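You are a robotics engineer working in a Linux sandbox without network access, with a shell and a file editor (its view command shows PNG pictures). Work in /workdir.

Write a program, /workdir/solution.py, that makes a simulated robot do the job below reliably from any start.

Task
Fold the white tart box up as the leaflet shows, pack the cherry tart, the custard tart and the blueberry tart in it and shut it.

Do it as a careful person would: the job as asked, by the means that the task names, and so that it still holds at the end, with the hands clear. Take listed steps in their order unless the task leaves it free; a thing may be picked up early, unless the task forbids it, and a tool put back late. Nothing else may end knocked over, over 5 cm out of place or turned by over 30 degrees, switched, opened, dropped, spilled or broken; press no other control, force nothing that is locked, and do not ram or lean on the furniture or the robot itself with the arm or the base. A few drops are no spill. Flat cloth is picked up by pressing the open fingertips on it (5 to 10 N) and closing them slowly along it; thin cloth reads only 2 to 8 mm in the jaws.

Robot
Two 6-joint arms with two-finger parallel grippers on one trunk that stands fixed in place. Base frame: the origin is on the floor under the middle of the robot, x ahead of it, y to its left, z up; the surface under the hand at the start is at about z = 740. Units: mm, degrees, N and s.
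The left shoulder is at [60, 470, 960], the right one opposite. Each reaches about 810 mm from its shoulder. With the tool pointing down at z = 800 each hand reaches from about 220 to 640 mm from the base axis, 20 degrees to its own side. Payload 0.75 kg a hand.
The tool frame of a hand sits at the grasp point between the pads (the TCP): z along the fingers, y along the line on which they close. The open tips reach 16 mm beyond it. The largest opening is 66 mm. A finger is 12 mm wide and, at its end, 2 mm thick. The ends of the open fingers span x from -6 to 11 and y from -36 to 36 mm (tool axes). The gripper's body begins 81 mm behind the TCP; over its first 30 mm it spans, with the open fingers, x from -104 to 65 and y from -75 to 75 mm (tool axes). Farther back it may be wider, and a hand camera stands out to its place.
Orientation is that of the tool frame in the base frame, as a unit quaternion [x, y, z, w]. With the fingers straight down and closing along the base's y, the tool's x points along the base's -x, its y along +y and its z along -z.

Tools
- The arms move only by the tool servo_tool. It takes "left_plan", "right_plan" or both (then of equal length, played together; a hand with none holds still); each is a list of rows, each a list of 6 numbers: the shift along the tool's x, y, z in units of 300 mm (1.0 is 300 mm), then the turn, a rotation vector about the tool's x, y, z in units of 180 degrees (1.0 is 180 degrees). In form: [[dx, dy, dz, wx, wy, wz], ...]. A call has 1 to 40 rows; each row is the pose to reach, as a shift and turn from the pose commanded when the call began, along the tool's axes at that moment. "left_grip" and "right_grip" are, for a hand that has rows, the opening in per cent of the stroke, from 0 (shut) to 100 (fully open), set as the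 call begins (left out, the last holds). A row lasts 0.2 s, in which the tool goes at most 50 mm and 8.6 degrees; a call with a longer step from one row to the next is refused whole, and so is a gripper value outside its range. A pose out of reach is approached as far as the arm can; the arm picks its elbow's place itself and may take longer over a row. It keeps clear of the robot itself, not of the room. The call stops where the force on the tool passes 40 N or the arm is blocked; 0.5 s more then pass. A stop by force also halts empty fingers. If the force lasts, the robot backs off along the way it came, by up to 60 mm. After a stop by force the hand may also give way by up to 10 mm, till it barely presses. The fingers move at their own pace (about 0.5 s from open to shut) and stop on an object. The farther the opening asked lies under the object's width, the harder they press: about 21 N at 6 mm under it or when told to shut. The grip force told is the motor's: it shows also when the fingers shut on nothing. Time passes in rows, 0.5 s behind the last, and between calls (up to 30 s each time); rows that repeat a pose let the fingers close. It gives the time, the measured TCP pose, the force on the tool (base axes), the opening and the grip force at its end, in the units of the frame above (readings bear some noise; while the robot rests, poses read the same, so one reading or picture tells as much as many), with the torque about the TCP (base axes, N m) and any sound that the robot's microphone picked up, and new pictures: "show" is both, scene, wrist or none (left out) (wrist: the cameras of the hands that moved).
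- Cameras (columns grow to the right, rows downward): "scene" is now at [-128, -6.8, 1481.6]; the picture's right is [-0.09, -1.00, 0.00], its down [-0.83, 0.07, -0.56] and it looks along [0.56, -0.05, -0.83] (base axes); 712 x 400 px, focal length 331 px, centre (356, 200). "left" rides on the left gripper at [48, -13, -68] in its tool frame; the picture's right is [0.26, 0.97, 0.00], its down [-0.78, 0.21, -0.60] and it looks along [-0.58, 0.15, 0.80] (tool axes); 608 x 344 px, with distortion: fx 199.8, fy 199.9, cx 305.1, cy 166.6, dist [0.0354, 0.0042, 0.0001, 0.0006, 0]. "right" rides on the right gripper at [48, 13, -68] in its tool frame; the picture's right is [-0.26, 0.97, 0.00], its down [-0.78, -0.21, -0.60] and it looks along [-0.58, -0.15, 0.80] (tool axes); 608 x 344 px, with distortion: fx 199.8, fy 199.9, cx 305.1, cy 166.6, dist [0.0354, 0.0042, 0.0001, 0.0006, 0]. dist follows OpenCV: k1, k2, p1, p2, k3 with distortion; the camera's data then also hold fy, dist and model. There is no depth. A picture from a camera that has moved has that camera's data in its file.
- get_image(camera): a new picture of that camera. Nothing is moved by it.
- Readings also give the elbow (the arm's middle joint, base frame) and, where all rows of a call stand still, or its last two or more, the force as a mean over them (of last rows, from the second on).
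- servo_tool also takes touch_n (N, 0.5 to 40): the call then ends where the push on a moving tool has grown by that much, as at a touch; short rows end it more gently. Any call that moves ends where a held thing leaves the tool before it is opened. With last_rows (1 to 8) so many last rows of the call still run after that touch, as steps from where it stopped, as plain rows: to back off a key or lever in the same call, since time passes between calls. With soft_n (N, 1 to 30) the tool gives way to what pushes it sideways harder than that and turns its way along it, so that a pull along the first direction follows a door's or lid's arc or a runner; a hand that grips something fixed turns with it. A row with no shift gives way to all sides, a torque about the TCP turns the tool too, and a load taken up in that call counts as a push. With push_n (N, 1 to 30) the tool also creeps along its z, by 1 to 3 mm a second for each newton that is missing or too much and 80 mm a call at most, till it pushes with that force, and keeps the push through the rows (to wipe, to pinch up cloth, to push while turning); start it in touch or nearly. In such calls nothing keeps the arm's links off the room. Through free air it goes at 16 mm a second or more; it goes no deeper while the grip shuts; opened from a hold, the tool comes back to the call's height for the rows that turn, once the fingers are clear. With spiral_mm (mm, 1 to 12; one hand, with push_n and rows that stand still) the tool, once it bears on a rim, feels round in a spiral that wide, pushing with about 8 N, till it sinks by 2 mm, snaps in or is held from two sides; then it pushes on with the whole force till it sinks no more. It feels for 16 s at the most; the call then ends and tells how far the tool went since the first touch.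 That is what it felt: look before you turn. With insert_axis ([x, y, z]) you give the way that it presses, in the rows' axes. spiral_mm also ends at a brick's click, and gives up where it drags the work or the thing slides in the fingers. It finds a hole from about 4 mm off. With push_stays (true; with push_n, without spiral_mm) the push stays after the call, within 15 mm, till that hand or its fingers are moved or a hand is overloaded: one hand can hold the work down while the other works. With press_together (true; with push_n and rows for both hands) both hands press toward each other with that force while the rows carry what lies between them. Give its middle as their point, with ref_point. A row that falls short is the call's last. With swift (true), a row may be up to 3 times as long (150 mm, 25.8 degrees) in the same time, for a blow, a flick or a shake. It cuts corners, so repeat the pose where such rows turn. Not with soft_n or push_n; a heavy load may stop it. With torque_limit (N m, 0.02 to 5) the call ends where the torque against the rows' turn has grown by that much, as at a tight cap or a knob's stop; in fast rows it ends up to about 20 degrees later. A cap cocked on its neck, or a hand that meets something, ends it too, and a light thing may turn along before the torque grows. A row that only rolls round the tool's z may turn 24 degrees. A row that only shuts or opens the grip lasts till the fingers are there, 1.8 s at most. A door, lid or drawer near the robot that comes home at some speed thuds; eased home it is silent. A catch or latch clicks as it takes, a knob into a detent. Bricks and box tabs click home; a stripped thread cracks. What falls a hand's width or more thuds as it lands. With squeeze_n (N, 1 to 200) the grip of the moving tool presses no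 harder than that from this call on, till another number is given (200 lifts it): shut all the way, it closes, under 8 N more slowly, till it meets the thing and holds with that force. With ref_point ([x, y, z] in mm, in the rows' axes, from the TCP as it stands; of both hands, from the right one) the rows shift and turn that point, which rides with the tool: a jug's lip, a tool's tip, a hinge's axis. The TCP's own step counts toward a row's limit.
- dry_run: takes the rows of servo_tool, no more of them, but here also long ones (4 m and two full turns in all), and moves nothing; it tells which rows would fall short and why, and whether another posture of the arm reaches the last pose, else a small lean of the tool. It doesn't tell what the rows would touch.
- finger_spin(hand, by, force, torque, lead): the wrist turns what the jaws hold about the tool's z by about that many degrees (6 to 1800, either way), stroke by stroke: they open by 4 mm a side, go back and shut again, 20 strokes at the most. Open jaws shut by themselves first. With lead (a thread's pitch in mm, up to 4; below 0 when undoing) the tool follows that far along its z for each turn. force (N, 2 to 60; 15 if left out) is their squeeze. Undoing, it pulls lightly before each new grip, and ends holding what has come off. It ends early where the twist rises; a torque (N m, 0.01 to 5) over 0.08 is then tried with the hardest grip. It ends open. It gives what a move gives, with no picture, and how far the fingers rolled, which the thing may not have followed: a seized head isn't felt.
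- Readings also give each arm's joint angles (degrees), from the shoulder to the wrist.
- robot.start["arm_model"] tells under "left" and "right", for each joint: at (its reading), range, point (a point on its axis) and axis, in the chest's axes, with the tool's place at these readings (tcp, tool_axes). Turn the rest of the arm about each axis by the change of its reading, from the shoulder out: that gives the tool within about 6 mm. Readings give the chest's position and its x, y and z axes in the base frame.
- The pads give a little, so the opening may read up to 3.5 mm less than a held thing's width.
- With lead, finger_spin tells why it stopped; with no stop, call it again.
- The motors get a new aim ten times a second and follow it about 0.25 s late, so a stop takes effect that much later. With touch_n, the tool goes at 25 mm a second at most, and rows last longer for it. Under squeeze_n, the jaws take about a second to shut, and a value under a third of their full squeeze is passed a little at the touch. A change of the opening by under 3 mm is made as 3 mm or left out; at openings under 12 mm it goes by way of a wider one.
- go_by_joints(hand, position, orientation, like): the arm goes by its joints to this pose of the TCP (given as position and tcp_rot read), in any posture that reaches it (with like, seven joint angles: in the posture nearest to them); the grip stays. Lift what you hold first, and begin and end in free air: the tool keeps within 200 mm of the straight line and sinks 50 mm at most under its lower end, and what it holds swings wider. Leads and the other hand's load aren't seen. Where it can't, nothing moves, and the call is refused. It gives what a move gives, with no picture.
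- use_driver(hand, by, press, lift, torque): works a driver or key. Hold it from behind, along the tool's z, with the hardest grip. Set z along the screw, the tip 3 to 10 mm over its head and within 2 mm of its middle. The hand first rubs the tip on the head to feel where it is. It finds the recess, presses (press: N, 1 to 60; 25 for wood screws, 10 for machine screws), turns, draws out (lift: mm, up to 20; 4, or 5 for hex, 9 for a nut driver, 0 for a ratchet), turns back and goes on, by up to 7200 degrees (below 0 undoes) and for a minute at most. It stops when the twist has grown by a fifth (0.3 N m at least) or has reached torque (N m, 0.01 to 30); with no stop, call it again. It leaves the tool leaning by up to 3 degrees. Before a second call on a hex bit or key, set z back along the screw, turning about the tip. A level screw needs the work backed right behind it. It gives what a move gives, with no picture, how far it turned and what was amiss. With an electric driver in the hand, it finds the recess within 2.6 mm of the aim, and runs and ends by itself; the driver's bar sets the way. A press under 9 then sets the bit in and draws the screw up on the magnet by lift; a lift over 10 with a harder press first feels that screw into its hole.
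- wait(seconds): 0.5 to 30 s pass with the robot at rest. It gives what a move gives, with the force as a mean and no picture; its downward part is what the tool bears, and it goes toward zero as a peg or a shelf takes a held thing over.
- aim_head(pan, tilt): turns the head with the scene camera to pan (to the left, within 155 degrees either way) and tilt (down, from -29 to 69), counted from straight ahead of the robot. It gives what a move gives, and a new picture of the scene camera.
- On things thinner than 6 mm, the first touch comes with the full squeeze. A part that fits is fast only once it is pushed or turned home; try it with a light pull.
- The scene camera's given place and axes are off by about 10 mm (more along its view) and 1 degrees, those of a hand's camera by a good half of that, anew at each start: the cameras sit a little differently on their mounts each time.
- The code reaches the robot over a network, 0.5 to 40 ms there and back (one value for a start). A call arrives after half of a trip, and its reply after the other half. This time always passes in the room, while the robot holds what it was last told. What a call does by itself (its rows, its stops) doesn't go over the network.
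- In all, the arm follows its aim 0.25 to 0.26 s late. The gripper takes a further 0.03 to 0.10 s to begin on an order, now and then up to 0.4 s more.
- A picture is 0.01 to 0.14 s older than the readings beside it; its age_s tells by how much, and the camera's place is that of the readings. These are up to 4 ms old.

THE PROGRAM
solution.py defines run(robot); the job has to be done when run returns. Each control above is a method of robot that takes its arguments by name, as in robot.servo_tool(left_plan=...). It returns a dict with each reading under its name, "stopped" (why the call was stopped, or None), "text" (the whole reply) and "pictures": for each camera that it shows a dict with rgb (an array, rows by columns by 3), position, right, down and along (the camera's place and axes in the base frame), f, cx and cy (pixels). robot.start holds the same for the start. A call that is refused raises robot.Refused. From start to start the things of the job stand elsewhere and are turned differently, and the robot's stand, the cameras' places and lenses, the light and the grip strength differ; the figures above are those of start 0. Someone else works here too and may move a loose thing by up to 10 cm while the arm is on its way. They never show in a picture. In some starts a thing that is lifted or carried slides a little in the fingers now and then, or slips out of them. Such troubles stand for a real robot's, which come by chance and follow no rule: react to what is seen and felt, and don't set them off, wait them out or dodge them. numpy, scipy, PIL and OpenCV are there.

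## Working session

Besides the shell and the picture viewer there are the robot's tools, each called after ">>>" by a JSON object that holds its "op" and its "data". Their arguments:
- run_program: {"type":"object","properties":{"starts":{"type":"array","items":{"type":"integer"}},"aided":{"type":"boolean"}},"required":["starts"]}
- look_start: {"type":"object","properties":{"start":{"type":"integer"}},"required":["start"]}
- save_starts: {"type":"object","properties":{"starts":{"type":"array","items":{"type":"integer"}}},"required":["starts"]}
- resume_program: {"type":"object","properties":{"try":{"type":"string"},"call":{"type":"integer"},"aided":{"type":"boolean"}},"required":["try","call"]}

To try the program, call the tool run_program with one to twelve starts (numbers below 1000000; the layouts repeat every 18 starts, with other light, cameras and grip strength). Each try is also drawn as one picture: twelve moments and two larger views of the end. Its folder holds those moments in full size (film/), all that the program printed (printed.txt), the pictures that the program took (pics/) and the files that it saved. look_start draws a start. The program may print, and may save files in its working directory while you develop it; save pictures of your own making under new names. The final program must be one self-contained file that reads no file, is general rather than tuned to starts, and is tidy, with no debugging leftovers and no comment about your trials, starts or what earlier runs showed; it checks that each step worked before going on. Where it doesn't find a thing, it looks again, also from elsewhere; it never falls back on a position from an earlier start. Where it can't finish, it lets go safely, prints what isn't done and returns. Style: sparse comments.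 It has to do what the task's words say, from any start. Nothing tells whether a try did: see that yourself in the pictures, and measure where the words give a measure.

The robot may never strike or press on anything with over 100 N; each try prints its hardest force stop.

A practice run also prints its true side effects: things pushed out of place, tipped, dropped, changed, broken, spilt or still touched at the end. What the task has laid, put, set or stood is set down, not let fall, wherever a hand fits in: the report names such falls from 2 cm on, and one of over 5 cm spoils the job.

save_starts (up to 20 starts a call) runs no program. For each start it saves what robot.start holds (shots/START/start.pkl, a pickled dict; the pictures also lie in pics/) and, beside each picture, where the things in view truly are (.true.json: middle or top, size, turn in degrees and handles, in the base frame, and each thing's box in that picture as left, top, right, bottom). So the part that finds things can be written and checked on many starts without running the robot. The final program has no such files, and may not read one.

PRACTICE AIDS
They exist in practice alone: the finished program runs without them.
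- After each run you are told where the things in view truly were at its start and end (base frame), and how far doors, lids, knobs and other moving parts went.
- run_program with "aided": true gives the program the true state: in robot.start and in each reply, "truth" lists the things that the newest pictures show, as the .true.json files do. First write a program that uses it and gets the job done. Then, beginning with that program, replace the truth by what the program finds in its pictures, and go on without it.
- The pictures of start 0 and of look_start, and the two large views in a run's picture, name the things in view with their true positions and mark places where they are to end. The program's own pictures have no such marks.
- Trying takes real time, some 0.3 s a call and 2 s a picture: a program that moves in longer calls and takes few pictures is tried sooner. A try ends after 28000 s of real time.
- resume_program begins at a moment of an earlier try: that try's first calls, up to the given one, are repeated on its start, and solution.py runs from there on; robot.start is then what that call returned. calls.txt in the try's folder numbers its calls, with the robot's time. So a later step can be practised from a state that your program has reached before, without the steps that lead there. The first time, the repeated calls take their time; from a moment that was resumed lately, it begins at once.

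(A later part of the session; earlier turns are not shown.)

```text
truly, parts that move: white tart box left side turns from 90 (shut) to 0 (open) degrees: -0 at the start, -0 to 158.8 on the way, 90.5 at the end; white tart box back wall turns from 90 (shut) to 0 (open) degrees: -0 at the start, -0.8 to 90.5 on the way, 88.1 at the end; white tart box right side turns from 90 (shut) to 0 (open) degrees: -0 at the start, -0 to 157.4 on the way, 89.6 at the end; white tart box front wall turns from 90 (shut) to 0 (open) degrees: -0 at the start, -0.1 to 90.5 on the way, 89.5 at the end; white tart box left back ear turns from 90 (shut) to 0 (open) degrees: 0 at the start, -71.6 to 149.4 on the way, 90 at the end; white tart box wall top turns from 90 (shut) to 0 (open) degrees: -0 at the start, -0.2 to 97.5 on the way, 80.7 at the end; white tart box right back ear turns from 90 (shut) to 0 (open) degrees: 0 at the start, -66.8 to 149.5 on the way, 90 at the end; white tart box left front ear turns from 90 (shut) to 0 (open) degrees: -0 at the start, -71.6 to 149.8 on the way, 89.6 at the end
The box is folded, packed and shut. calls 944 real 2441

start 142: the program ran to its end; ended at 1333 s after 797 calls; force stops 1, the hardest at 40 N; side effects: none; picture: runs/097_start142/film.png
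truly, at the start (base frame, mm): white tart box middle [363.0, 350.0, 741.0], turned 70.0 degrees; cherry tart middle [478.0, 130.0, 751.0], turned -104.0 degrees; white tart box inside top [362.0, 350.0, 743.0], turned 70.0 degrees; custard tart middle [562.0, -8.0, 751.0], turned 80.0 degrees; blueberry tart middle [368.0, 55.0, 751.0], turned 75.0 degrees; leaflet middle [573.0, 525.0, 873.0], turned -34.0 degrees; white tart box right side middle [401.0, 454.0, 741.0], turned to -0.0 degrees (shut 90.0, open 0.0); white tart box right back ear middle [293.0, 493.0, 741.0], turned to 0.0 degrees (shut 90.0, open 0.0); white tart box right front ear middle [509.0, 414.0, 741.0], turned to -0.0 degrees (shut 90.0, open 0.0); white tart box back wall middle [255.0, 390.0, 741.0], turned to -0.0 degrees (shut 90.0, open 0.0); white tart box front wall middle [472.0, 310.0, 741.0], turned to -0.0 degrees (shut 90.0, open 0.0); white tart box wall top middle [500.0, 300.0, 741.0], turned to -0.0 degrees (shut 90.0, open 0.0); white tart box right lid wing middle [182.0, 523.0, 741.0], turned to 0.0 degrees (shut 90.0, open 0.0); white tart box left side middle [325.0, 246.0, 741.0], turned to -0.0 degrees (shut 90.0, open 0.0); white tart box inner wall middle [528.0, 290.0, 741.0], turned to -0.0 degrees (shut 90.0, open 0.0); white tart box lid middle [151.0, 428.0, 741.0], turned to 0.0 degrees (shut 90.0, open 0.0)
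truly, at the end (base frame, mm): white tart box middle [439.0, 1.0, 742.0], turned 8.0 degrees; cherry tart middle [607.0, 277.0, 751.0], turned -123.0 degrees; white tart box inside top [439.0, 3.0, 743.0], turned 8.0 degrees; custard tart middle [594.0, 145.0, 751.0], turned 60.0 degrees; blueberry tart middle [599.0, 209.0, 751.0], turned 101.0 degrees; white tart box lid flap middle [412.0, 184.0, 924.0], turned to 29.5 degrees (shut 90.0, open 0.0); leaflet middle [573.0, 525.0, 873.0], turned -34.0 degrees; white tart box left lid wing middle [316.0, 152.0, 826.0], turned to 0.1 degrees (shut 90.0, open 0.0); white tart box lid middle [415.0, 165.0, 822.0], turned to 73.7 degrees (shut 90.0, open 0.0); white tart box right lid wing middle [514.0, 181.0, 826.0], turned to 0.1 degrees (shut 90.0, open 0.0); white tart box back wall middle [422.0, 116.0, 742.0], turned to -0.0 degrees (shut 90.0, open 0.0); white tart box left back ear middle [371.0, 83.0, 768.0], turned to 79.8 degrees (shut 90.0, open 0.0); white tart box wall top middle [452.0, -84.0, 795.0], turned to 81.6 degrees (shut 90.0, open 0.0); white tart box front wall middle [452.0, -87.0, 768.0], turned to 89.5 degrees (shut 90.0, open 0.0); white tart box right back ear middle [481.0, 96.0, 768.0], turned to 86.4 degrees (shut 90.0, open 0.0); white tart box inner wall middle [451.0, -80.0, 769.0], turned to 97.5 degrees (shut 90.0, open 0.0)
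truly, parts that move: white tart box right side turns from 90 (shut) to 0 (open) degrees: -0 at the start, -0 to 158.4 on the way, 89.6 at the end; white tart box right back ear turns from 90 (shut) to 0 (open) degrees: 0 at the start, -70.1 to 149.2 on the way, 86.4 at the end; white tart box right front ear turns from 90 (shut) to 0 (open) degrees: -0 at the start, -70.2 to 150.8 on the way, 89.6 at the end; white tart box back wall turns from 90 (shut) to 0 (open) degrees: -0 at the start, -1.6 to 11.8 on the way, -0 at the end; white tart box front wall turns from 90 (shut) to 0 (open) degrees: -0 at the start, -0.1 to 90.6 on the way, 89.5 at the end; white tart box wall top turns from 90 (shut) to 0 (open) degrees: -0 at the start, -0.5 to 97.7 on the way, 81.6 at the end; white tart box right lid wing turns from 90 (shut) to 0 (open) degrees: 0 at the start, 0 to 0.1 on the way, 0.1 at the end; white tart box left side turns from 90 (shut) to 0 (open) degrees: -0 at the start, -0 to 158.5 on the way, 89.7 at the end
Not done: fold the box, pack the tarts, shut the box (could not fold the far wing). calls 797 real 2034

start 143: the program ran to its end; ended at 1514 s after 859 calls; force stops 1, the hardest at 40 N; side effects: none; picture: runs/097_start143/film.png
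truly, at the start (base frame, mm): white tart box middle [316.0, 114.0, 741.0], turned 29.0 degrees; cherry tart middle [585.0, -11.0, 751.0], turned 19.0 degrees; white tart box inside top [316.0, 115.0, 743.0], turned 29.0 degrees; custard tart middle [464.0, -116.0, 751.0], turned 150.0 degrees; blueberry tart middle [536.0, 144.0, 751.0], turned -136.0 degrees; white tart box right side middle [414.0, 167.0, 741.0], turned to -0.0 degrees (shut 90.0, open 0.0); white tart box right back ear middle [359.0, 268.0, 741.0], turned to 0.0 degrees (shut 90.0, open 0.0); white tart box left front ear middle [274.0, -40.0, 741.0], turned to -0.0 degrees (shut 90.0, open 0.0); white tart box back wall middle [261.0, 216.0, 741.0], turned to -0.0 degrees (shut 90.0, open 0.0); white tart box right front ear middle [468.0, 66.0, 741.0], turned to -0.0 degrees (shut 90.0, open 0.0); white tart box right lid wing middle [295.0, 364.0, 741.0], turned to 0.0 degrees (shut 90.0, open 0.0); white tart box wall top middle [386.0, -14.0, 741.0], turned to -0.0 degrees (shut 90.0, open 0.0); white tart box inner wall middle [400.0, -40.0, 741.0], turned to -0.0 degrees (shut 90.0, open 0.0); white tart box front wall middle [372.0, 12.0, 741.0], turned to -0.0 degrees (shut 90.0, open 0.0); white tart box left side middle [219.0, 61.0, 741.0], turned to -0.0 degrees (shut 90.0, open 0.0); white tart box lid middle [208.0, 313.0, 741.0], turned to 0.0 degrees (shut 90.0, open 0.0)
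truly, at the end (base frame, mm): white tart box middle [434.0, -14.0, 741.0], turned 14.0 degrees; leaflet middle [533.0, 525.0, 873.0], turned -35.0 degrees; white tart box wall top middle [454.0, -97.0, 795.0], turned to 79.9 degrees (shut 90.0, open 0.0); white tart box front wall middle [455.0, -101.0, 768.0], turned to 89.6 degrees (shut 90.0, open 0.0); white tart box inner wall middle [453.0, -94.0, 770.0], turned to 99.2 degrees (shut 90.0, open 0.0); white tart box back wall middle [413.0, 74.0, 768.0], turned to 87.7 degrees (shut 90.0, open 0.0)
truly, parts that move: white tart box right side turns from 90 (shut) to 0 (open) degrees: -0 at the start, -0 to 158.2 on the way, 90.1 at the end; white tart box right back ear turns from 90 (shut) to 0 (open) degrees: 0 at the start, -69.3 to 149.4 on the way, 90 at the end; white tart box left front ear turns from 90 (shut) to 0 (open) degrees: -0 at the start, -13.7 to 149.7 on the way, 89.6 at the end; white tart box back wall turns from 90 (shut) to 0 (open) degrees: -0 at the start, -1.2 to 90.5 on the way, 87.7 at the end; white tart box right front ear turns from 90 (shut) to 0 (open) degrees: -0 at the start, -69.4 to 150.4 on the way, 89.7 at the end; white tart box right lid wing turns from 90 (shut) to 0 (open) degrees: 0 at the start, 0 to 153.7 on the way, 91.2 at the end; white tart box wall top turns from 90 (shut) to 0 (open) degrees: -0 at the start, -0.6 to 96.8 on the way, 79.9 at the end; white tart box inner wall turns from 90 (shut) to 0 (open) degrees: -0 at the start, -0.1 to 107.9 on the way, 99.2 at the end
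The box is folded, packed and shut. calls 859 real 2280

start 139: the program ran to its end; ended at 1294 s after 733 calls; force stops 0; side effects: none; picture: runs/097_start139/film.png
truly, at the start (base frame, mm): white tart box middle [418.0, 60.0, 741.0], turned 25.0 degrees; cherry tart middle [378.0, -217.0, 751.0], turned -174.0 degrees; white tart box inside top [418.0, 61.0, 743.0], turned 25.0 degrees; custard tart middle [378.0, -317.0, 751.0], turned -165.0 degrees; blueberry tart middle [603.0, -280.0, 751.0], turned 131.0 degrees; white tart box left side middle [318.0, 12.0, 741.0], turned to -0.0 degrees (shut 90.0, open 0.0); white tart box left back ear middle [269.0, 116.0, 741.0], turned to 0.0 degrees (shut 90.0, open 0.0); white tart box left front ear middle [368.0, -92.0, 741.0], turned to -0.0 degrees (shut 90.0, open 0.0); white tart box back wall middle [369.0, 164.0, 741.0], turned to -0.0 degrees (shut 90.0, open 0.0); white tart box front wall middle [468.0, -45.0, 741.0], turned to -0.0 degrees (shut 90.0, open 0.0); white tart box left lid wing middle [230.0, 224.0, 741.0], turned to 0.0 degrees (shut 90.0, open 0.0); white tart box wall top middle [481.0, -72.0, 741.0], turned to -0.0 degrees (shut 90.0, open 0.0); white tart box lid middle [322.0, 264.0, 741.0], turned to 0.0 degrees (shut 90.0, open 0.0); white tart box inner wall middle [493.0, -99.0, 741.0], turned to -0.0 degrees (shut 90.0, open 0.0); white tart box right side middle [518.0, 107.0, 741.0], turned to -0.0 degrees (shut 90.0, open 0.0); white tart box right back ear middle [469.0, 211.0, 741.0], turned to 0.0 degrees (shut 90.0, open 0.0)
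truly, at the end (base frame, mm): white tart box middle [431.0, 0.0, 741.0], turned 8.0 degrees; white tart box wall top middle [443.0, -85.0, 795.0], turned to 80.2 degrees (shut 90.0, open 0.0); white tart box back wall middle [419.0, 89.0, 768.0], turned to 87.8 degrees (shut 90.0, open 0.0); white tart box front wall middle [444.0, -88.0, 768.0], turned to 89.6 degrees (shut 90.0, open 0.0); white tart box inner wall middle [443.0, -81.0, 770.0], turned to 98.9 degrees (shut 90.0, open 0.0)
truly, parts that move: white tart box left side turns from 90 (shut) to 0 (open) degrees: -0 at the start, -0 to 157 on the way, 89.7 at the end; white tart box left back ear turns from 90 (shut) to 0 (open) degrees: 0 at the start, -65.6 to 149.2 on the way, 90 at the end; white tart box left front ear turns from 90 (shut) to 0 (open) degrees: -0 at the start, -65.7 to 150.1 on the way, 89.6 at the end; white tart box back wall turns from 90 (shut) to 0 (open) degrees: -0 at the start, -1.1 to 90.5 on the way, 87.8 at the end; white tart box front wall turns from 90 (shut) to 0 (open) degrees: -0 at the start, -0.1 to 90.8 on the way, 89.6 at the end; white tart box left lid wing turns from 90 (shut) to 0 (open) degrees: 0 at the start, 0 to 154.7 on the way, 90.9 at the end; white tart box wall top turns from 90 (shut) to 0 (open) degrees: -0 at the start, -0.5 to 96.8 on the way, 80.2 at the end; white tart box lid turns from 90 (shut) to 0 (open) degrees: 0 at the start, -0.4 to 94.5 on the way, 94.5 at the end
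The box is folded, packed and shut. calls 733 real 1979

start 140: the program ran to its end; ended at 1404 s after 778 calls; force stops 0; side effects: none; picture: runs/097_start140/film.png
truly, at the start (base frame, mm): white tart box middle [446.0, 53.0, 741.0], turned -29.0 degrees; cherry tart middle [426.0, -257.0, 751.0], turned 104.0 degrees; white tart box inside top [447.0, 54.0, 743.0], turned -29.0 degrees; custard tart middle [523.0, -220.0, 751.0], turned 117.0 degrees; blueberry tart middle [655.0, -172.0, 751.0], turned -50.0 degrees; white tart box left front ear middle [294.0, 5.0, 741.0], turned to -0.0 degrees (shut 90.0, open 0.0); white tart box left side middle [349.0, 106.0, 741.0], turned to -0.0 degrees (shut 90.0, open 0.0); white tart box front wall middle [391.0, -49.0, 741.0], turned to -0.0 degrees (shut 90.0, open 0.0); white tart box wall top middle [376.0, -75.0, 741.0], turned to -0.0 degrees (shut 90.0, open 0.0); white tart box inner wall middle [362.0, -101.0, 741.0], turned to -0.0 degrees (shut 90.0, open 0.0); white tart box left back ear middle [404.0, 207.0, 741.0], turned to 0.0 degrees (shut 90.0, open 0.0); white tart box right front ear middle [488.0, -101.0, 741.0], turned to -0.0 degrees (shut 90.0, open 0.0); white tart box right side middle [543.0, 0.0, 741.0], turned to -0.0 degrees (shut 90.0, open 0.0); white tart box back wall middle [502.0, 154.0, 741.0], turned to -0.0 degrees (shut 90.0, open 0.0); white tart box right back ear middle [598.0, 101.0, 741.0], turned to 0.0 degrees (shut 90.0, open 0.0); white tart box left lid wing middle [469.0, 302.0, 741.0], turned to 0.0 degrees (shut 90.0, open 0.0)
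truly, at the end (base frame, mm): white tart box wall top middle [409.0, -119.0, 795.0], turned to 80.8 degrees (shut 90.0, open 0.0); white tart box front wall middle [409.0, -122.0, 768.0], turned to 89.5 degrees (shut 90.0, open 0.0); white tart box inner wall middle [408.0, -115.0, 769.0], turned to 98.3 degrees (shut 90.0, open 0.0); white tart box back wall middle [385.0, 56.0, 768.0], turned to 87.8 degrees (shut 90.0, open 0.0); white tart box left side middle [314.0, -45.0, 768.0], turned to 90.1 degrees (shut 90.0, open 0.0)
truly, parts that move: white tart box left front ear turns from 90 (shut) to 0 (open) degrees: -0 at the start, -70.6 to 150 on the way, 89.6 at the end; white tart box left side turns from 90 (shut) to 0 (open) degrees: -0 at the start, -0 to 158.5 on the way, 90.1 at the end; white tart box front wall turns from 90 (shut) to 0 (open) degrees: -0 at the start, -0.1 to 90.5 on the way, 89.5 at the end; white tart box wall top turns from 90 (shut) to 0 (open) degrees: -0 at the start, -0 to 97.8 on the way, 80.8 at the end; white tart box inner wall turns from 90 (shut) to 0 (open) degrees: -0 at the start, -0.2 to 109.9 on the way, 98.3 at the end; white tart box left back ear turns from 90 (shut) to 0 (open) degrees: 0 at the start, -70.5 to 149.4 on the way, 90 at the end; white tart box right front ear turns from 90 (shut) to 0 (open) degrees: -0 at the start, -69.1 to 149.8 on the way, 89.6 at the end; white tart box right side turns from 90 (shut) to 0 (open) degrees: -0 at the start, -0 to 158 on the way, 89.8 at the end
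The box is folded, packed and shut. calls 778 real 2199

start 145: the program ran to its end; ended at 1318 s after 748 calls; force stops 1, the hardest at 40 N; side effects: none; picture: runs/097_start145/film.png
truly, at the start (base frame, mm): white tart box middle [388.0, 39.0, 741.0], turned -6.0 degrees; cherry tart middle [397.0, -339.0, 751.0], turned 87.0 degrees; white tart box inside top [388.0, 41.0, 743.0], turned -6.0 degrees; custard tart middle [274.0, -266.0, 751.0], turned -176.0 degrees; blueberry tart middle [498.0, -368.0, 751.0], turned -64.0 degrees; white tart box left side middle [278.0, 51.0, 741.0], turned to -0.0 degrees (shut 90.0, open 0.0); white tart box back wall middle [400.0, 154.0, 741.0], turned to -0.0 degrees (shut 90.0, open 0.0); white tart box left back ear middle [290.0, 166.0, 741.0], turned to 0.0 degrees (shut 90.0, open 0.0); white tart box front wall middle [375.0, -76.0, 741.0], turned to -0.0 degrees (shut 90.0, open 0.0); white tart box left front ear middle [265.0, -63.0, 741.0], turned to -0.0 degrees (shut 90.0, open 0.0); white tart box right side middle [498.0, 28.0, 741.0], turned to -0.0 degrees (shut 90.0, open 0.0); white tart box wall top middle [372.0, -105.0, 741.0], turned to -0.0 degrees (shut 90.0, open 0.0); white tart box right back ear middle [510.0, 142.0, 741.0], turned to 0.0 degrees (shut 90.0, open 0.0); white tart box inner wall middle [369.0, -135.0, 741.0], turned to -0.0 degrees (shut 90.0, open 0.0); white tart box right front ear middle [485.0, -87.0, 741.0], turned to -0.0 degrees (shut 90.0, open 0.0); white tart box lid middle [412.0, 264.0, 741.0], turned to 0.0 degrees (shut 90.0, open 0.0)
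truly, at the end (base frame, mm): white tart box middle [404.0, -35.0, 741.0], turned 8.0 degrees; white tart box wall top middle [416.0, -121.0, 795.0], turned to 81.2 degrees (shut 90.0, open 0.0); white tart box front wall middle [416.0, -124.0, 768.0], turned to 89.5 degrees (shut 90.0, open 0.0); white tart box inner wall middle [415.0, -117.0, 769.0], turned to 97.9 degrees (shut 90.0, open 0.0); white tart box left side middle [321.0, -47.0, 768.0], turned to 90.3 degrees (shut 90.0, open 0.0); white tart box back wall middle [392.0, 54.0, 768.0], turned to 87.8 degrees (shut 90.0, open 0.0)
truly, parts that move: white tart box left side turns from 90 (shut) to 0 (open) degrees: -0 at the start, -0 to 158.3 on the way, 90.3 at the end; white tart box back wall turns from 90 (shut) to 0 (open) degrees: -0 at the start, -0.5 to 90.5 on the way, 87.8 at the end; white tart box left back ear turns from 90 (shut) to 0 (open) degrees: 0 at the start, -70 to 149.7 on the way, 90 at the end; white tart box front wall turns from 90 (shut) to 0 (open) degrees: -0 at the start, -0.1 to 90.8 on the way, 89.5 at the end; white tart box left front ear turns from 90 (shut) to 0 (open) degrees: -0 at the start, -70.1 to 150.2 on the way, 89.6 at the end; white tart box right side turns from 90 (shut) to 0 (open) degrees: -0 at the start, -0 to 157.4 on the way, 89.9 at the end; white tart box wall top turns from 90 (shut) to 0 (open) degrees: -0 at the start, -0 to 97.7 on the way, 81.2 at the end; white tart box right back ear turns from 90 (shut) to 0 (open) degrees: 0 at the start, -66.9 to 149.9 on the way, 90 at the end
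The box is folded, packed and shut. calls 748 real 2085
```

```bash
cd /workdir && ls && cat /tmp/fake.txt | tail -50; ps aux | grep python | head
```

```text
__pycache__
old
pics
runs
shots
solution.py
src
start0
work
0:4 t14 [402 258 -23]ch(352,29) cu(519,-67) bl(612,37) | SV FS bl:l(560,50)42/42 cu:r(600,-220)8/8 ch:r(530,-260)8/8 *bl(616,30) bl:l(470,30)42/42 bl:r(620,-150)24/24 [435 -15 -70 g26] SV NS IW FFE [395 -30 -82 g107] NFE FW FBE NBE BW FW NW F P ch:r(350,-3)8/8 cu:r(364,-71)8/8 bl:r(410,-29)24/24 L 
1:4 t6 [384 40 -96]ch(394,-339) cu(271,-266) bl(495,-368) | SV FS SV NS IW FFE NFE FW FBE NBE BW FW NW F P *ch(325,-372) ch:r(368,78)24/24 cu:r(360,8)8/8 bl:r(417,34)16/16 L 
2:4 t12 [396 22 -72]ch(569,-283) cu(445,-251) bl(317,-273) | SV FS cu:r(370,-320)8/8 [435 -15 -70 g49] SV NS IW FFE [395 -30 -82 g37] NFE FW cu:r(355,-325)8/8 FBE NBE [435 -15 -76 g90] BW FW NW F [435 -15 -82 g75] P ch:r(402,21)24/24 cu:r(412,-48)8/8 *bl(313,-204) bl:r(461,-9)16/16 L 
3:4 t21 [465 37 -107]ch(270,-271) cu(372,-307) bl(548,-366) | SV FS drag[405 117 -107 g49] [435 20 -70 g51] SV NS IW FFE [395 -30 -82 g50] NFE FW *cu(295,-340) cu:r(295,-340)8/8 FBE NBE BW FW NW F P ch:r(364,12)8/8 cu:r(374,-57)8/8 bl:r(423,-19)8/8 L 
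4:4 t10 [438 2 -99]ch(398,-296) cu(590,-273) bl(297,-318) | SV FS drag[398 62 -99 g105] SV NS IW [435 -15 -82 g151] FFE [395 -30 -82 g149] NFE FW ch:r(360,-300)8/8 FBE NBE BW FW NW F P *ch(329,-388) ch:r(365,7)8/8 cu:r(373,-63)8/8 bl:r(423,-24)8/8 L 
5:4 t21 [316 268 -57]ch(456,-94) cu(570,195) bl(547,36) | SV FS ch:r(590,-190)8/8 bl:l(570,95)24/24 [435 20 -70 g80] SV NS *ch(663,-156) ch:r(600,-205)33/33 IW FFE [395 -30 -82 g86] NFE FW FBE NBE BW FW NW F P ch:r(362,-4)8/8 cu:l(378,-72)24/24 bl:l(423,-29)24/24 L 
6:4 t18 [405 43 -78]ch(330,-238) cu(433,-222) bl(682,-261) | SV FS cu:r(515,-265)8/8 [435 20 -70 g170] SV NS IW FFE *ch(311,-317) ch:r(310,-315)8/8 [395 -30 -82 g163] NFE FW FBE NBE BW FW NW F P ch:r(371,7)8/8 cu:r(381,-62)8/8 bl:r(430,-22)24/24 L 
7:4 t23 [411 273 -46]ch(341,-10) cu(515,-42) bl(607,80) | SV FS bl:l(590,90)33/33 cu:r(590,-190)16/16 ch:r(535,-260)8/8 bl:l(635,230)24/24 [435 20 -70 g35] SV NS IW FFE [395 -30 -82 g121] NFE FW FBE NBE BW FW NW F P ch:r(362,4)8/8 cu:r(374,-65)8/8 *bl(692,200) bl:l(422,-24)42/33 L 
8:4 t22 [394 -5 -94]ch(276,-262) cu(485,-306) bl(587,-275) | SV FS drag[374 15 -94 g79] [435 20 -70 g51] SV NS IW FFE [395 -30 -82 g31] NFE FW cu:r(520,-305)8/8 FBE NBE BW FW NW F P ch:r(358,1)8/8 cu:r(369,-68)8/8 bl:r(418,-28)8/8 L 
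9:4 t17 [329 213 -38]ch(508,-103) cu(454,-17) bl(614,186) | SV FS ch:r(580,-230)8/8 *cu(467,-91) cu:l(575,105)42/42 [435 -15 -70 g88] SV NS IW FFE [395 -30 -82 g75] NFE FW FBE NBE BW FW NW F P ch:r(366,-6)8/8 cu:l(375,-75)24/24 bl:l(425,-36)33/33 L 
10:4 t22 [426 34 -89]ch(332,-248) cu(453,-297) bl(639,-253) | SV FS drag[406 34 -89 g98] [435 20 -70 g69] SV NS IW FFE ch:r(310,-270)8/8 [395 -30 -82 g63] NFE FW cu:r(515,-280)8/8 ch:r(300,-275)8/8 FBE [435 -15 -76 g121] NBE BW FW NW F P ch:r(398,28)8/8 cu:r(416,-39)8/8 bl:r(460,5)16/16 L 
11:4 t33 [299 186 -26]ch(464,-61) cu(561,-217) bl(589,176) | SV FS cu:r(575,-235)8/8 ch:l(565,85)33/33 [435 -15 -70 g88] SV NS IW FFE [395 -30 -82 g73] NFE FW FBE NBE BW FW NW F P *ch(558,14) ch:l(545,50)33/33 ch:l(363,1)16/16 cu:r(374,-69)8/8 bl:l(422,-29)24/24 L 
12:4 t9 [413 -8 -93]ch(581,-252) cu(321,-323) bl(494,-298) | SV FS drag[393 32 -93 g95] SV NS IW FFE [395 -30 -82 g148] NFE FW FBE NBE BW FW NW F P ch:r(351,-9)8/8 *cu(351,-251) cu:r(359,-79)8/8 bl:r(409,-41)8/8 L 
13:4 t8 [423 55 -65]ch(383,-222) cu(383,-322) bl(608,-285) | SV FS SV NS IW ch:r(330,-285)8/8 [435 -15 -82 g113] FFE [395 -30 -82 g121] NFE FW cu:r(370,-340)8/8 FBE NBE BW FW NW F P ch:r(382,6)8/8 *cu(354,-257) cu:r(395,-62)8/8 bl:r(442,-21)8/8 L 
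14:4 t25 [440 50 -119]ch(420,-260) cu(517,-223) bl(649,-175) | SV FS drag[360 110 -119 g43] [435 20 -70 g112] SV NS IW FFE ch:r(365,-290)8/8 *cu(488,-283) cu:r(515,-280)8/8 [395 -30 -82 g162] NFE FW FBE NBE BW FW NW F P ch:r(368,9)8/8 cu:r(377,-60)8/8 bl:r(427,-22)24/24 L 
15:4 t20 [419 235 -46]ch(678,-124) cu(539,-123) bl(334,-4) | SV FS drag[399 215 -46 g13] ch:r(590,-190)42/42 ch:r(600,-220)8/8 cu:r(570,-280)8/8 bl:r(620,-150)24/24 [435 -15 -70 g66] SV NS IW FFE [395 -30 -82 g82] NFE FW FBE NBE BW [415 -30 -76 g75] FW NW F [435 -15 -82 g154] P *ch(644,-276) ch:r(402,18)24/24 cu:r(410,-52)8/8 bl:r(460,-14)24/24 L [415 -30 -76 g155] 
16:4 t30 [363 346 -20]ch(478,126) cu(562,-12) bl(368,51) | SV FS cu:l(560,75)42/42 *bl(370,133) bl:l(605,205)8/8 cu:l(595,115)24/24 ch:l(615,270)8/8 [435 40 -70 g32] SV NS IW FFE [395 -15 -82 g119] NFE FW [435 0 -82 g107] FBE [435 -15 -76 g109] NBE BW FW NW F P ch:l(399,20)8/8 cu:l(417,-48)33/33 bl:l(461,-3)33/33 L 
17:4 t67 [319 109 -61]ch(588,-16) cu(467,-121) bl(539,139) | SV FS bl:l(575,165)8/8 drag[359 109 -61 g101] ch:r(590,-175)42/42 *cu(563,-99) cu:r(570,-240)16/16 [455 80 -70 g46] SV NS IW [435 -15 -82 g50] FFE [395 -30 -82 g92] NFE FW FBE NBE [435 -15 -76 g118] BW FW NW F P ch:r(400,14)16/16 cu:r(416,-54)8/8 bl:l(461,-10)24/24 L 
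0:102 t22 [398 268 -23]ch(348,39) cu(515,-57) bl(608,47) | SV FS bl:l(560,65)42/42 cu:r(590,-190)16/16 ch:r(535,-260)8/8 bl:l(600,100)24/24 [435 20 -70 g23] SV NS IW FFE [395 -30 -82 g97] NFE FW FBE NBE BW FW NW F P ch:r(367,-6)8/8 *cu(550,-106) cu:r(376,-75)8/8 bl:l(425,-37)33/33 L 
1:102 t8 [384 34 -92]ch(381,-301) cu(312,-234) bl(506,-368) | SV FS SV NS IW FFE *cu(367,-244) cu:r(320,-280)8/8 [395 -30 -82 g135] NFE FW bl:r(530,-370)8/8 ch:r(370,-320)8/8 FBE NBE BW FW NW F P ch:r(356,12)8/8 cu:r(367,-57)8/8 bl:r(419,28)33/33 L 
      {'fold the near side deck': -4}
2:102 t7 [436 54 -86]ch(595,-288) cu(431,-195) bl(337,-229) | SV FS SV NS IW cu:r(515,-265)8/8 [435 -15 -82 g41] FFE bl:r(295,-240)8/8 [395 -30 -82 g84] NFE FW FBE NBE BW FW NW F P ch:r(349,3)8/8 cu:r(361,-66)8/8 bl:r(409,-25)8/8 L 
3:102 t8 [422 42 -101]ch(288,-244) cu(394,-354) bl(528,-394) | SV FS drag[382 62 -101 g89] SV NS IW FFE NFE FW ch:r(290,-340)8/8 FBE NBE BW FW NW F P ch:r(347,98)33/33 cu:r(334,29)8/8 bl:r(393,50)24/24 L 
      {'fold the near front ear deck': -2}
4:102 t24 [420 -25 -97]ch(373,-323) cu(557,-293) bl(314,-291) | SV FS drag[380 35 -97 g119] [435 20 -70 g119] SV NS IW FFE [395 -30 -76 g120] NFE FW FBE NBE BW FW NW F [435 -15 -82 g179] P ch:r(404,21)24/24 cu:r(413,-48)8/8 bl:r(463,-9)16/16 L 
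5:102 t18 [321 258 -57]ch(461,-104) cu(575,185) bl(552,26) | SV FS bl:l(560,75)33/33 *ch(515,-130) ch:r(580,-230)8/8 bl:l(570,95)16/16 [435 -15 -70 g79] ch:r(580,-235)8/8 SV NS IW FFE [395 -45 -82 g109] NFE FW FBE NBE BW FW NW F P ch:r(372,-11)8/8 cu:l(381,-80)33/33 bl:l(431,-42)24/24 L 
6:102 t8 [473 40 -80]ch(337,-209) cu(405,-207) bl(603,-318) | SV FS drag[453 60 -80 g122] SV NS IW cu:r(365,-290)8/8 [435 -15 -82 g159] FFE ch:r(290,-230)8/8 [395 -30 -82 g178] NFE FW FBE NBE BW FW NW F P ch:r(365,11)8/8 cu:r(374,-59)8/8 *bl(552,-348) bl:r(423,-20)8/8 L 
7:102 t15 [413 277 -46]ch(343,-6) cu(517,-38) bl(609,84) | SV FS bl:l(580,95)33/33 cu:r(600,-220)16/16 *ch(375,49) ch:r(545,-255)8/8 bl:l(635,230)24/24 [435 -15 -70 g31] SV NS IW FFE [395 -30 -82 g127] NFE FW FBE NBE BW FW NW F P ch:r(373,6)8/8 cu:r(382,-64)8/8 bl:l(431,-25)16/16 L 
8:102 t14 [416 24 -93]ch(309,-265) cu(477,-244) bl(607,-275) | SV FS drag[376 24 -93 g67] cu:r(515,-265)8/8 [435 -15 -70 g76] SV NS IW FFE [395 -30 -82 g78] NFE FW FBE NBE BW FW NW F P ch:r(362,8)8/8 cu:r(371,-62)8/8 bl:r(421,-23)8/8 L 
9:102 t31 [336 217 -38]ch(515,-99) cu(461,-13) bl(621,190) | SV FS ch:r(590,-190)8/8 cu:l(585,135)16/16 [435 20 -70 g73] SV NS IW FFE [395 -30 -82 g76] NFE FW FBE NBE BW FW NW F P ch:r(367,9)8/8 cu:l(377,-60)16/16 *bl(570,243) bl:l(426,-21)24/24 L 
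10:102 t21 [488 1 -86]ch(371,-195) cu(424,-301) bl(631,-236) | SV FS ch:r(295,-220)8/8 drag[428 41 -86 g29] SV NS IW [435 -15 -82 g79] FFE [395 -30 -82 g88] NFE FW cu:r(355,-300)8/8 FBE NBE BW FW NW F P ch:r(362,7)8/8 cu:r(374,-62)8/8 bl:r(422,-21)16/16 L 
11:102 t40 [296 190 -26]ch(461,-57) cu(558,-213) bl(586,180) | SV FS ch:r(610,-175)16/16 [435 20 -70 g63] SV NS IW FFE [395 -30 -82 g64] NFE FW FBE NBE BW FW NW F P ch:r(364,15)16/16 *cu(510,-168) cu:r(373,-54)8/8 bl:l(422,-15)16/16 L [415 -15 -76 g211] 
      {'raise the back wall leaf': -2}
12:102 t33 [445 8 -103]ch(619,-236) cu(343,-260) bl(490,-299) | SV FS drag[365 48 -103 g71] [435 20 -70 g61] SV NS IW FFE cu:r(330,-285)8/8 [395 -30 -82 g56] NFE FW bl:r(520,-300)8/8 FBE NBE BW FW NW F P ch:r(373,5)8/8 cu:r(384,-64)8/8 *bl(434,-280) bl:r(432,-24)8/8 L 
13:102 t6 [439 58 -76]ch(315,-220) cu(402,-278) bl(538,-259) | SV FS SV NS IW [435 -15 -82 g103] FFE ch:r(290,-230)8/8 [395 -30 -82 g121] NFE FW cu:r(360,-290)8/8 FBE NBE BW FW NW F P ch:r(365,15)8/8 cu:r(374,-54)8/8 *bl(512,-321) bl:r(424,-16)8/8 L 
14:102 t21 [460 73 -119]ch(413,-329) cu(492,-200) bl(630,-135) | SV FS drag[380 133 -119 g26] cu:r(525,-260)8/8 [435 20 -70 g96] SV NS IW FFE [395 -30 -82 g155] NFE FW *ch(340,-328) ch:r(340,-330)8/8 FBE NBE BW FW NW F P ch:r(361,16)8/8 cu:r(374,-53)8/8 bl:r(422,-11)33/33 L 
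      {'fold the far side j': -3}
15:102 t451 [418 228 -46]ch(677,-131) cu(538,-130) bl(333,-11) | SV FS drag[398 208 -46 g12] *ch(771,-154) cu:r(590,-190)8/8 bl:r(545,-255)8/8 [435 20 -70 g39] SV NS IW FFE [395 -30 -82 g53] NFE FW FBE NBE BW FW NW F P Not done: pack the tarts, shut the box (could not pack the cherry tart).
      5x set the cherry tart aside: a hand finds no room for its work
      14x pack the cherry tart: a hand finds no room for its work
16:102 t27 [354 354 -20]ch(469,134) cu(553,-4) bl(359,59) | SV FS cu:l(560,75)42/42 bl:l(595,185)8/8 cu:l(595,115)24/24 ch:l(605,245)8/8 [435 40 -70 g24] SV NS IW FFE [395 -15 -76 g122] NFE FW [435 0 -82 g110] FBE [435 -15 -76 g109] NBE BW FW NW F P *ch(543,298) ch:l(401,18)8/8 cu:l(416,-51)33/33 bl:l(462,-7)24/24 L 
17:102 t82 [326 115 -61]ch(594,-10) cu(473,-115) bl(545,145) | SV FS bl:l(575,165)8/8 drag[366 115 -61 g103] *ch(536,-68) ch:r(590,-185)16/16 cu:r(560,-245)8/8 [455 80 -70 g54] SV NS [455 80 -82 g18] bl:l(585,175)8/8 IW cu:r(570,-255)8/8 [435 -30 -82 g17] FFE ch:r(595,-195)8/8 [395 -30 -82 g126] NFE FW FBE NBE BW FW NW F P ch:r(356,11)8/8 cu:r(367,-58)8/8 bl:l(415,-19)16/16 L 
failed [(15, 102)] of 36 carries 5.305555555555555
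agent    19995  0.0  0.0   4320  2664 ?        S    06:13   0:00 grep python
```

```bash
cd /workdir && cat runs/097_start137/dev.txt | tail -120
```

```text
  anchor 0
  survey 6 (280.6 194.0 -25.2) 
# 29 (302 188 -26) err [-19.    7.5   0.6] sh0.97
# 49 (302 188 -26) err [ 0.3 -1.2  0.2] sh0.96
== 53 fold the far side t136
# 79 (301 190 -26) fs=10 ffe=0 fbe=0 err [-0.3 -0.3 -0. ] sh0.84 SAW fbe=-13/0
# 83 (301 190 -26) err [ 0.1  0.1 -0.1] sh0.87 SAW fbe=-12/0
  NOTE 100 stopped in row 2 (left hand): the held thing left the tool
  anchor 100
# 109 (298 185 -25) fs=40 ffe=0 fbe=0 err [-0.  -0.9 -0.1] sh0.95 SAW fbe=-20/0
# 113 (298 185 -25) err [ 0.2 -0.8 -0.1] sh0.94 SAW fbe=-19/0
# 133 (297 185 -25) fs=86 ffe=-11 fbe=-11 err [ 0.  -1.   0.1] sh0.77
# 156 (297 186 -25) fs=94 ffe=-39 fbe=-39 err [ 0.5 -1.6  0.2] sh0.80
  carry 168 cherry left [468. -63.] -> [560.  75.] slants [33, 33]
  slide 182 to (435 20 -70)
  survey 195 (433.5 17.4 -69.5) fs=89 ffe=-39 fbe=-38
== 234 fold the near side t597
# 259 (433 20 -70) ns=3 nfe=1 nbe=0 err [2.3 0.5 0.2] sh0.77
# 285 (434 20 -70) ns=29 nfe=1 nbe=0 err [2.2 0.7 0.3] sh0.79
# 312 (433 21 -70) ns=84 nfe=-5 nbe=-5 err [ 1.2  0.9 -0. ] sh0.80
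# 336 (432 22 -70) ns=94 nfe=-38 nbe=-38 err [1.2 1.9 0.1] sh0.75
== 339 raise the inner wall t836
# 363 (431 24 -70) inn=16 err [0.5 1.7 0. ] sh0.79 SAW inn=12/16
== 367 fold the far front ear t897
  slide 368 to (395 -30 -82)
# 405 (396 -35 -82) ffe=86 err [1.3 0.6 0.2] sh0.74
== 406 fold the near front ear t1021
# 419 (396 -35 -82) nfe=86 err [ 0.6  0.4 -0. ] sh0.65
== 425 lock the front wall t1113
  NOTE 458 stopped in row 5 (right hand): the held thing left the tool
  anchor 458
  NOTE 475 heard: click, click
# 479 (395 -33 -82) fro=90 top=81 inn=98 ns=90 nfe=90 fs=90 ffe=90 err [ 0.9  0.5 -0.1] sh0.76
== 485 fold the far back ear t1289
# 505 (394 -30 -82) fbe=87 err [2.  0.6 0.2] sh0.72 SAW fbe=75/87
== 506 fold the near back ear t1361
# 509 (394 -30 -82) err [2.7 0.3 0.3] sh0.61 SAW fbe=75/87
# 519 (394 -30 -82) nbe=87 err [2.  0.1 0.2] sh0.59
== 526 raise the back wall t1448
# 529 (394 -30 -82) err [ 1.9 -0.2  0.3] sh0.80 SAW fbe=75/87
  NOTE 546 stopped in row 2 (left hand): the held thing left the tool
  anchor 546
# 556 (394 -36 -82) fla=29 err [1.5 0.5 0.1] sh0.80 SAW fbe=76/87
    581 waited d(1 -2 -0.0) bac=88 lid=15 nbe=90 fbe=90 l F[-1. -0. -0.] m[-1.  2. -0.] w66/0 r F[ 0.  0. 19.] m[-0. -1. -1.] w0/18
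# 584 (394 -36 -82) bac=39 lid=7 fla=34 err [ 1.9 -0.7 -0.4] sh0.48 SAW bac=35/39 SAW fbe=76/88
== 585 fold the far wing t1586
  twist 585 far wing slant 10 room -5
# 588 (394 -36 -82) err [ 1.9 -0.8 -0.4] sh0.51
    597 waited d(-1 -1 -0.3) bac=39 lid=6 fla=-22 nbe=87 fw=151 fbe=87 l F[-1. -1.  0.] m[-0.  1.  1.] w3/25 r F[ 0.  0. 18.] m[-0. -1. -1.] w0/18
# 601 (395 -36 -82) fla=-4 fw=90 err [1.9 0.6 0. ] sh0.49 SAW fbe=75/87
== 602 fold the near wing t1664
  twist 602 near wing slant 30 room -2
fold the near wing: the box has moved
# 614 (394 -37 -83) bac=37 lid=7 fla=-4 nw=0 err [ 1.5 -0.6 -0.2] sh0.71 SAW bac=33/37 SAW lid=11/7
# 617 (394 -37 -83) err [ 1.3  0.2 -0. ] sh0.66 SAW fbe=75/87
  twist 621 near wing slant 10 room -3
fold the near wing: the box has moved
# 633 (393 -38 -83) bac=37 lid=7 fla=-4 nw=0 err [ 1.5 -0.3  0.4] sh0.71
# 636 (393 -38 -83) err [ 1.4 -0.   0.3] sh0.66 SAW fbe=76/87
  twist 641 near wing slant 10 room 0
fold the near wing: the box has moved
# 653 (392 -39 -83) bac=37 lid=6 fla=-4 nw=0 err [ 1.5 -0.   0.3] sh0.71
# 656 (392 -39 -83) err [1.  0.3 0.1] sh0.65 SAW fbe=76/87
  twist 660 near wing slant 10 room 3
fold the near wing: the box has moved
# 672 (391 -41 -83) bac=36 lid=6 fla=-4 nw=0 err [ 1.7 -0.3  0. ] sh0.72
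# 675 (391 -41 -83) err [1.4 0.3 0.1] sh0.66 SAW fbe=76/87
  twist 678 near wing slant 10 room 1
fold the near wing: the box has moved
# 690 (390 -42 -84) bac=36 lid=6 fla=-4 nw=0 err [ 1.4 -0.1  0.3] sh0.69 SAW fla=-0/-4
# 693 (390 -42 -84) err [1.2 0.3 0.2] sh0.65 SAW fla=-0/-4 SAW fbe=75/87
  twist 698 near wing slant 10 room 8
# 709 (389 -43 -84) err [ 1.5 -0.3 -0. ] sh0.71 SAW fla=-0/-4
fold the near wing: the box has moved
# 710 (389 -43 -84) bac=36 lid=6 fla=-4 nw=0 err [ 1.8 -0.4 -0. ] sh0.72
Not done: fold the box, pack the tarts, shut the box (could not fold the near wing).
calls 710 real 1872
```

```bash
cd /workdir && cat runs/097_start142/dev.txt | tail -120
```

```text
  anchor 0
  survey 6 (370.3 345.1 -20.6) 
# 29 (363 350 -20) err [ 4.7 -4.1 -0.5] sh0.89
# 47 (363 350 -20) err [ 5.   1.6 -0.3] sh0.88
  tarts off 51 {'ch': array([4., 2.]), 'bl': array([4., 4.]), 'cu': array([4., 4.])}
== 51 fold the far side t128
# 74 (363 349 -20) fs=12 ffe=-0 fbe=0 err [ 4.8  3.4 -0.3] sh0.76 SAW fbe=-4/0
# 100 (358 342 -20) fs=39 ffe=-0 fbe=0 err [ 5.   3.  -0.4] sh0.84 SAW fbe=-15/0
# 104 (358 342 -20) err [ 5.1  3.1 -0.3] sh0.86 SAW fbe=-15/0
# 124 (357 344 -20) fs=86 ffe=-11 fbe=-11 err [ 5.2  2.9 -0.1] sh0.85
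  carry 133 custard left [572. -10.] -> [560.  75.] slants [42, 42]
  tarts off 148 {'ch': array([4., 2.]), 'bl': array([4., 4.]), 'cu': array([6., 3.])}
# 172 (355 346 -20) fs=94 ffe=-38 fbe=-38 err [ 5.1  2.3 -0.3] sh0.70
  tarts off 176 {'ch': array([4., 2.]), 'bl': array([4., 4.]), 'cu': array([6., 3.])}
  carry 184 blueberry left [374.  57.] -> [605. 210.] slants [8, 8]
  tarts off 200 {'ch': array([4., 2.]), 'cu': array([6., 3.]), 'bl': array([8., 3.])}
  carry 208 custard left [560.  81.] -> [600. 145.] slants [16, 16]
  tarts off 224 {'ch': array([4., 2.]), 'bl': array([8., 3.]), 'cu': array([8., 0.])}
  carry 231 cherry left [484. 132.] -> [615. 275.] slants [8, 8]
  tarts off 247 {'bl': array([8., 3.]), 'cu': array([8., 0.]), 'ch': array([6., 2.])}
  slide 247 to (435 40 -70)
  survey 259 (435.7 42.3 -70.0) fs=89 ffe=-38 fbe=-39
# 297 (430 39 -70) err [ 2.4  0.6 -0.5] sh0.84
== 297 fold the near side t755
# 324 (430 41 -70) ns=12 nfe=0 nbe=0 err [ 2.4  0.  -0.5] sh0.68
# 349 (437 45 -71) ns=42 nfe=0 nbe=0 err [ 2.8 -0.  -0.4] sh0.77
# 376 (436 46 -71) ns=90 nfe=-31 nbe=-31 err [ 2.   1.1 -0.6] sh0.88 SAW nfe=-38/-31
# 380 (436 46 -71) err [ 2.3  0.8 -0.6] sh0.86 SAW nfe=-37/-31
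# 399 (435 47 -72) ns=94 nfe=-39 nbe=-39 err [ 1.5  0.3 -0.4] sh0.83
== 402 raise the inner wall t990
  tarts off 403 {'bl': array([8., 3.]), 'cu': array([8., 0.]), 'ch': array([6., 2.])}
  slide 403 to (435 0 -70)
# 442 (433 2 -70) inn=19 err [ 2.2 -0.  -0.5] sh0.70
== 449 fold the far front ear t1111
  tarts off 450 {'bl': array([8., 3.]), 'cu': array([8., 0.]), 'ch': array([6., 2.])}
  slide 450 to (395 -15 -82)
# 482 (395 -16 -81) ffe=87 err [ 1.9  0.5 -0.4] sh0.72
== 483 fold the near front ear t1217
# 495 (396 -16 -81) nfe=87 err [ 1.5  0.2 -0.5] sh0.63
== 501 lock the front wall t1289
  tarts off 502 {'bl': array([8., 3.]), 'cu': array([8., 0.]), 'ch': array([6., 2.])}
  slide 502 to (435 0 -82)
  NOTE 541 stopped in row 2 (left hand): the force on the tool passed its limit at 40 N 
  anchor 541
lock the front wall: the right hand was stopped (stopped in row 2 (left hand): the force on the tool passed its limit at 40 N (the readings are from after the stop); the commanded pose is now the measured one)
# 552 (433 2 -81) fro=51 top=21 inn=22 ns=91 nfe=88 fs=89 ffe=87 err [ 1.2  0.5 -0.4] sh0.78 SAW fro=29/51 SAW inn=72/22
# 555 (433 2 -81) err [ 1.2  0.7 -0.5] sh0.70 SAW fro=29/51 SAW inn=72/22
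# 564 (433 2 -81) err [ 2.2  0.3 -0.4] sh0.65 SAW fro=29/51 SAW inn=72/22
  NOTE 575 stopped in row 4 (right hand): the held thing left the tool
  anchor 575
  NOTE 585 stopped in row 5 (right hand): the held thing left the tool
  anchor 585
  NOTE 597 stopped in row 5 (right hand): the held thing left the tool
  anchor 597
  NOTE 599 heard: click, click
# 606 (435 2 -80) fro=90 top=82 inn=98 ns=90 nfe=90 fs=90 ffe=87 err [ 1.3  0.2 -0.4] sh0.77
== 612 fold the far back ear t1546
# 621 (434 4 -80) err [ 2.6  0.3 -0.4] sh0.56
# 631 (434 5 -80) fbe=86 err [ 2.8  0.6 -0.4] sh0.76 SAW fbe=81/86
== 632 fold the near back ear t1616
# 635 (434 5 -80) err [ 2.6  0.9 -0.7] sh0.78 SAW fbe=81/86
# 645 (435 5 -81) nbe=80 err [ 2.2 -0.1 -0.2] sh0.61
== 652 raise the back wall t1697
# 655 (435 5 -81) err [ 2.1 -0.4 -0.2] sh0.86 SAW fbe=81/86
  NOTE 672 stopped in row 2 (left hand): the held thing left the tool
  anchor 672
# 682 (436 1 -80) fla=33 err [ 1.7 -0.1 -0.4] sh0.83 SAW fbe=81/86
    705 waited d(1 1 -0.4) bac=6 lid=132 nbe=90 fbe=90 l F[-7. -0.  2.] m[-9. 10.  0.] w66/0 r F[ 4. -5. 22.] m[ 2.  1. -0.] w0/22
# 716 (438 1 -81) bac=-0 lid=74 fla=30 err [ 2.4 -1.9 -0.5] sh0.54 SAW bac=49/-0 SAW lid=20/74
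== 716 fold the far wing t1842
# 719 (438 1 -81) err [ 2.9 -1.4 -0.1] sh0.47 SAW bac=49/-0 SAW lid=20/74
  twist 725 far wing slant 15 room 29
# 728 (439 1 -81) err [ 2.3 -1.3 -0.7] sh0.43 SAW bac=49/-0 SAW lid=20/74
# 737 (439 1 -81) bac=-0 lid=74 fla=30 fw=0 err [-0.4 21.6 -0.3] sh0.49 SAW bac=51/-0 SAW lid=23/74 SAW fla=12/30 SAW fw=-10/0
  twist 738 far wing slant 15 room 15
# 741 (439 1 -81) err [-0.5 22.7 -0.5] sh0.49 SAW bac=50/-0 SAW lid=24/74 SAW fla=12/30 SAW fw=-10/0
# 749 (439 1 -82) bac=-0 lid=74 fla=30 fw=0 err [-0.3 21.9 -0.1] sh0.47 SAW bac=50/-0 SAW lid=24/74 SAW fla=8/30 SAW fw=-8/0
  twist 750 far wing slant 15 room 29
# 753 (439 1 -82) err [-0.2 22.7 -0.1] sh0.51 SAW bac=50/-0 SAW lid=25/74 SAW fla=8/30 SAW fw=-8/0
# 759 (439 1 -82) bac=-0 lid=74 fla=30 fw=0 err [-0.5 23.6 -0.3] sh0.47 SAW bac=54/-0 SAW lid=22/74 SAW fla=47/30
  twist 760 far wing slant 10 room 18
# 763 (439 2 -82) err [-1.5 28.5 -0.1] sh0.49 SAW bac=55/-0 SAW lid=24/74 SAW fla=46/30
# 769 (439 2 -81) bac=-0 lid=74 fla=30 fw=0 err [-1.1 25.1  0.2] sh0.48 SAW bac=54/-0 SAW fla=3/30 SAW fw=-5/0
  twist 770 far wing slant 15 room 21
# 773 (439 2 -81) err [-1.1 28.2 -0.2] sh0.48 SAW bac=54/-0 SAW lid=20/74 SAW fla=3/30
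# 780 (439 2 -81) bac=-0 lid=74 fla=30 fw=0 err [-1.1 28.3 -0.1] sh0.48 SAW bac=55/-0 SAW lid=20/74 SAW fla=4/30 SAW fw=-6/0
  twist 781 far wing slant 15 room 16
# 784 (440 2 -81) err [-1.1 27.6 -0.1] sh0.48 SAW bac=55/-0 SAW lid=20/74 SAW fla=4/30 SAW fw=-6/0
# 790 (440 2 -82) bac=-0 lid=74 fla=30 fw=0 err [-1.4 27.5  0.2] sh0.48 SAW bac=55/-0 SAW lid=20/74 SAW fla=-0/30 SAW fw=-6/0
Not done: fold the box, pack the tarts, shut the box (could not fold the far wing).
calls 797 real 2034
```

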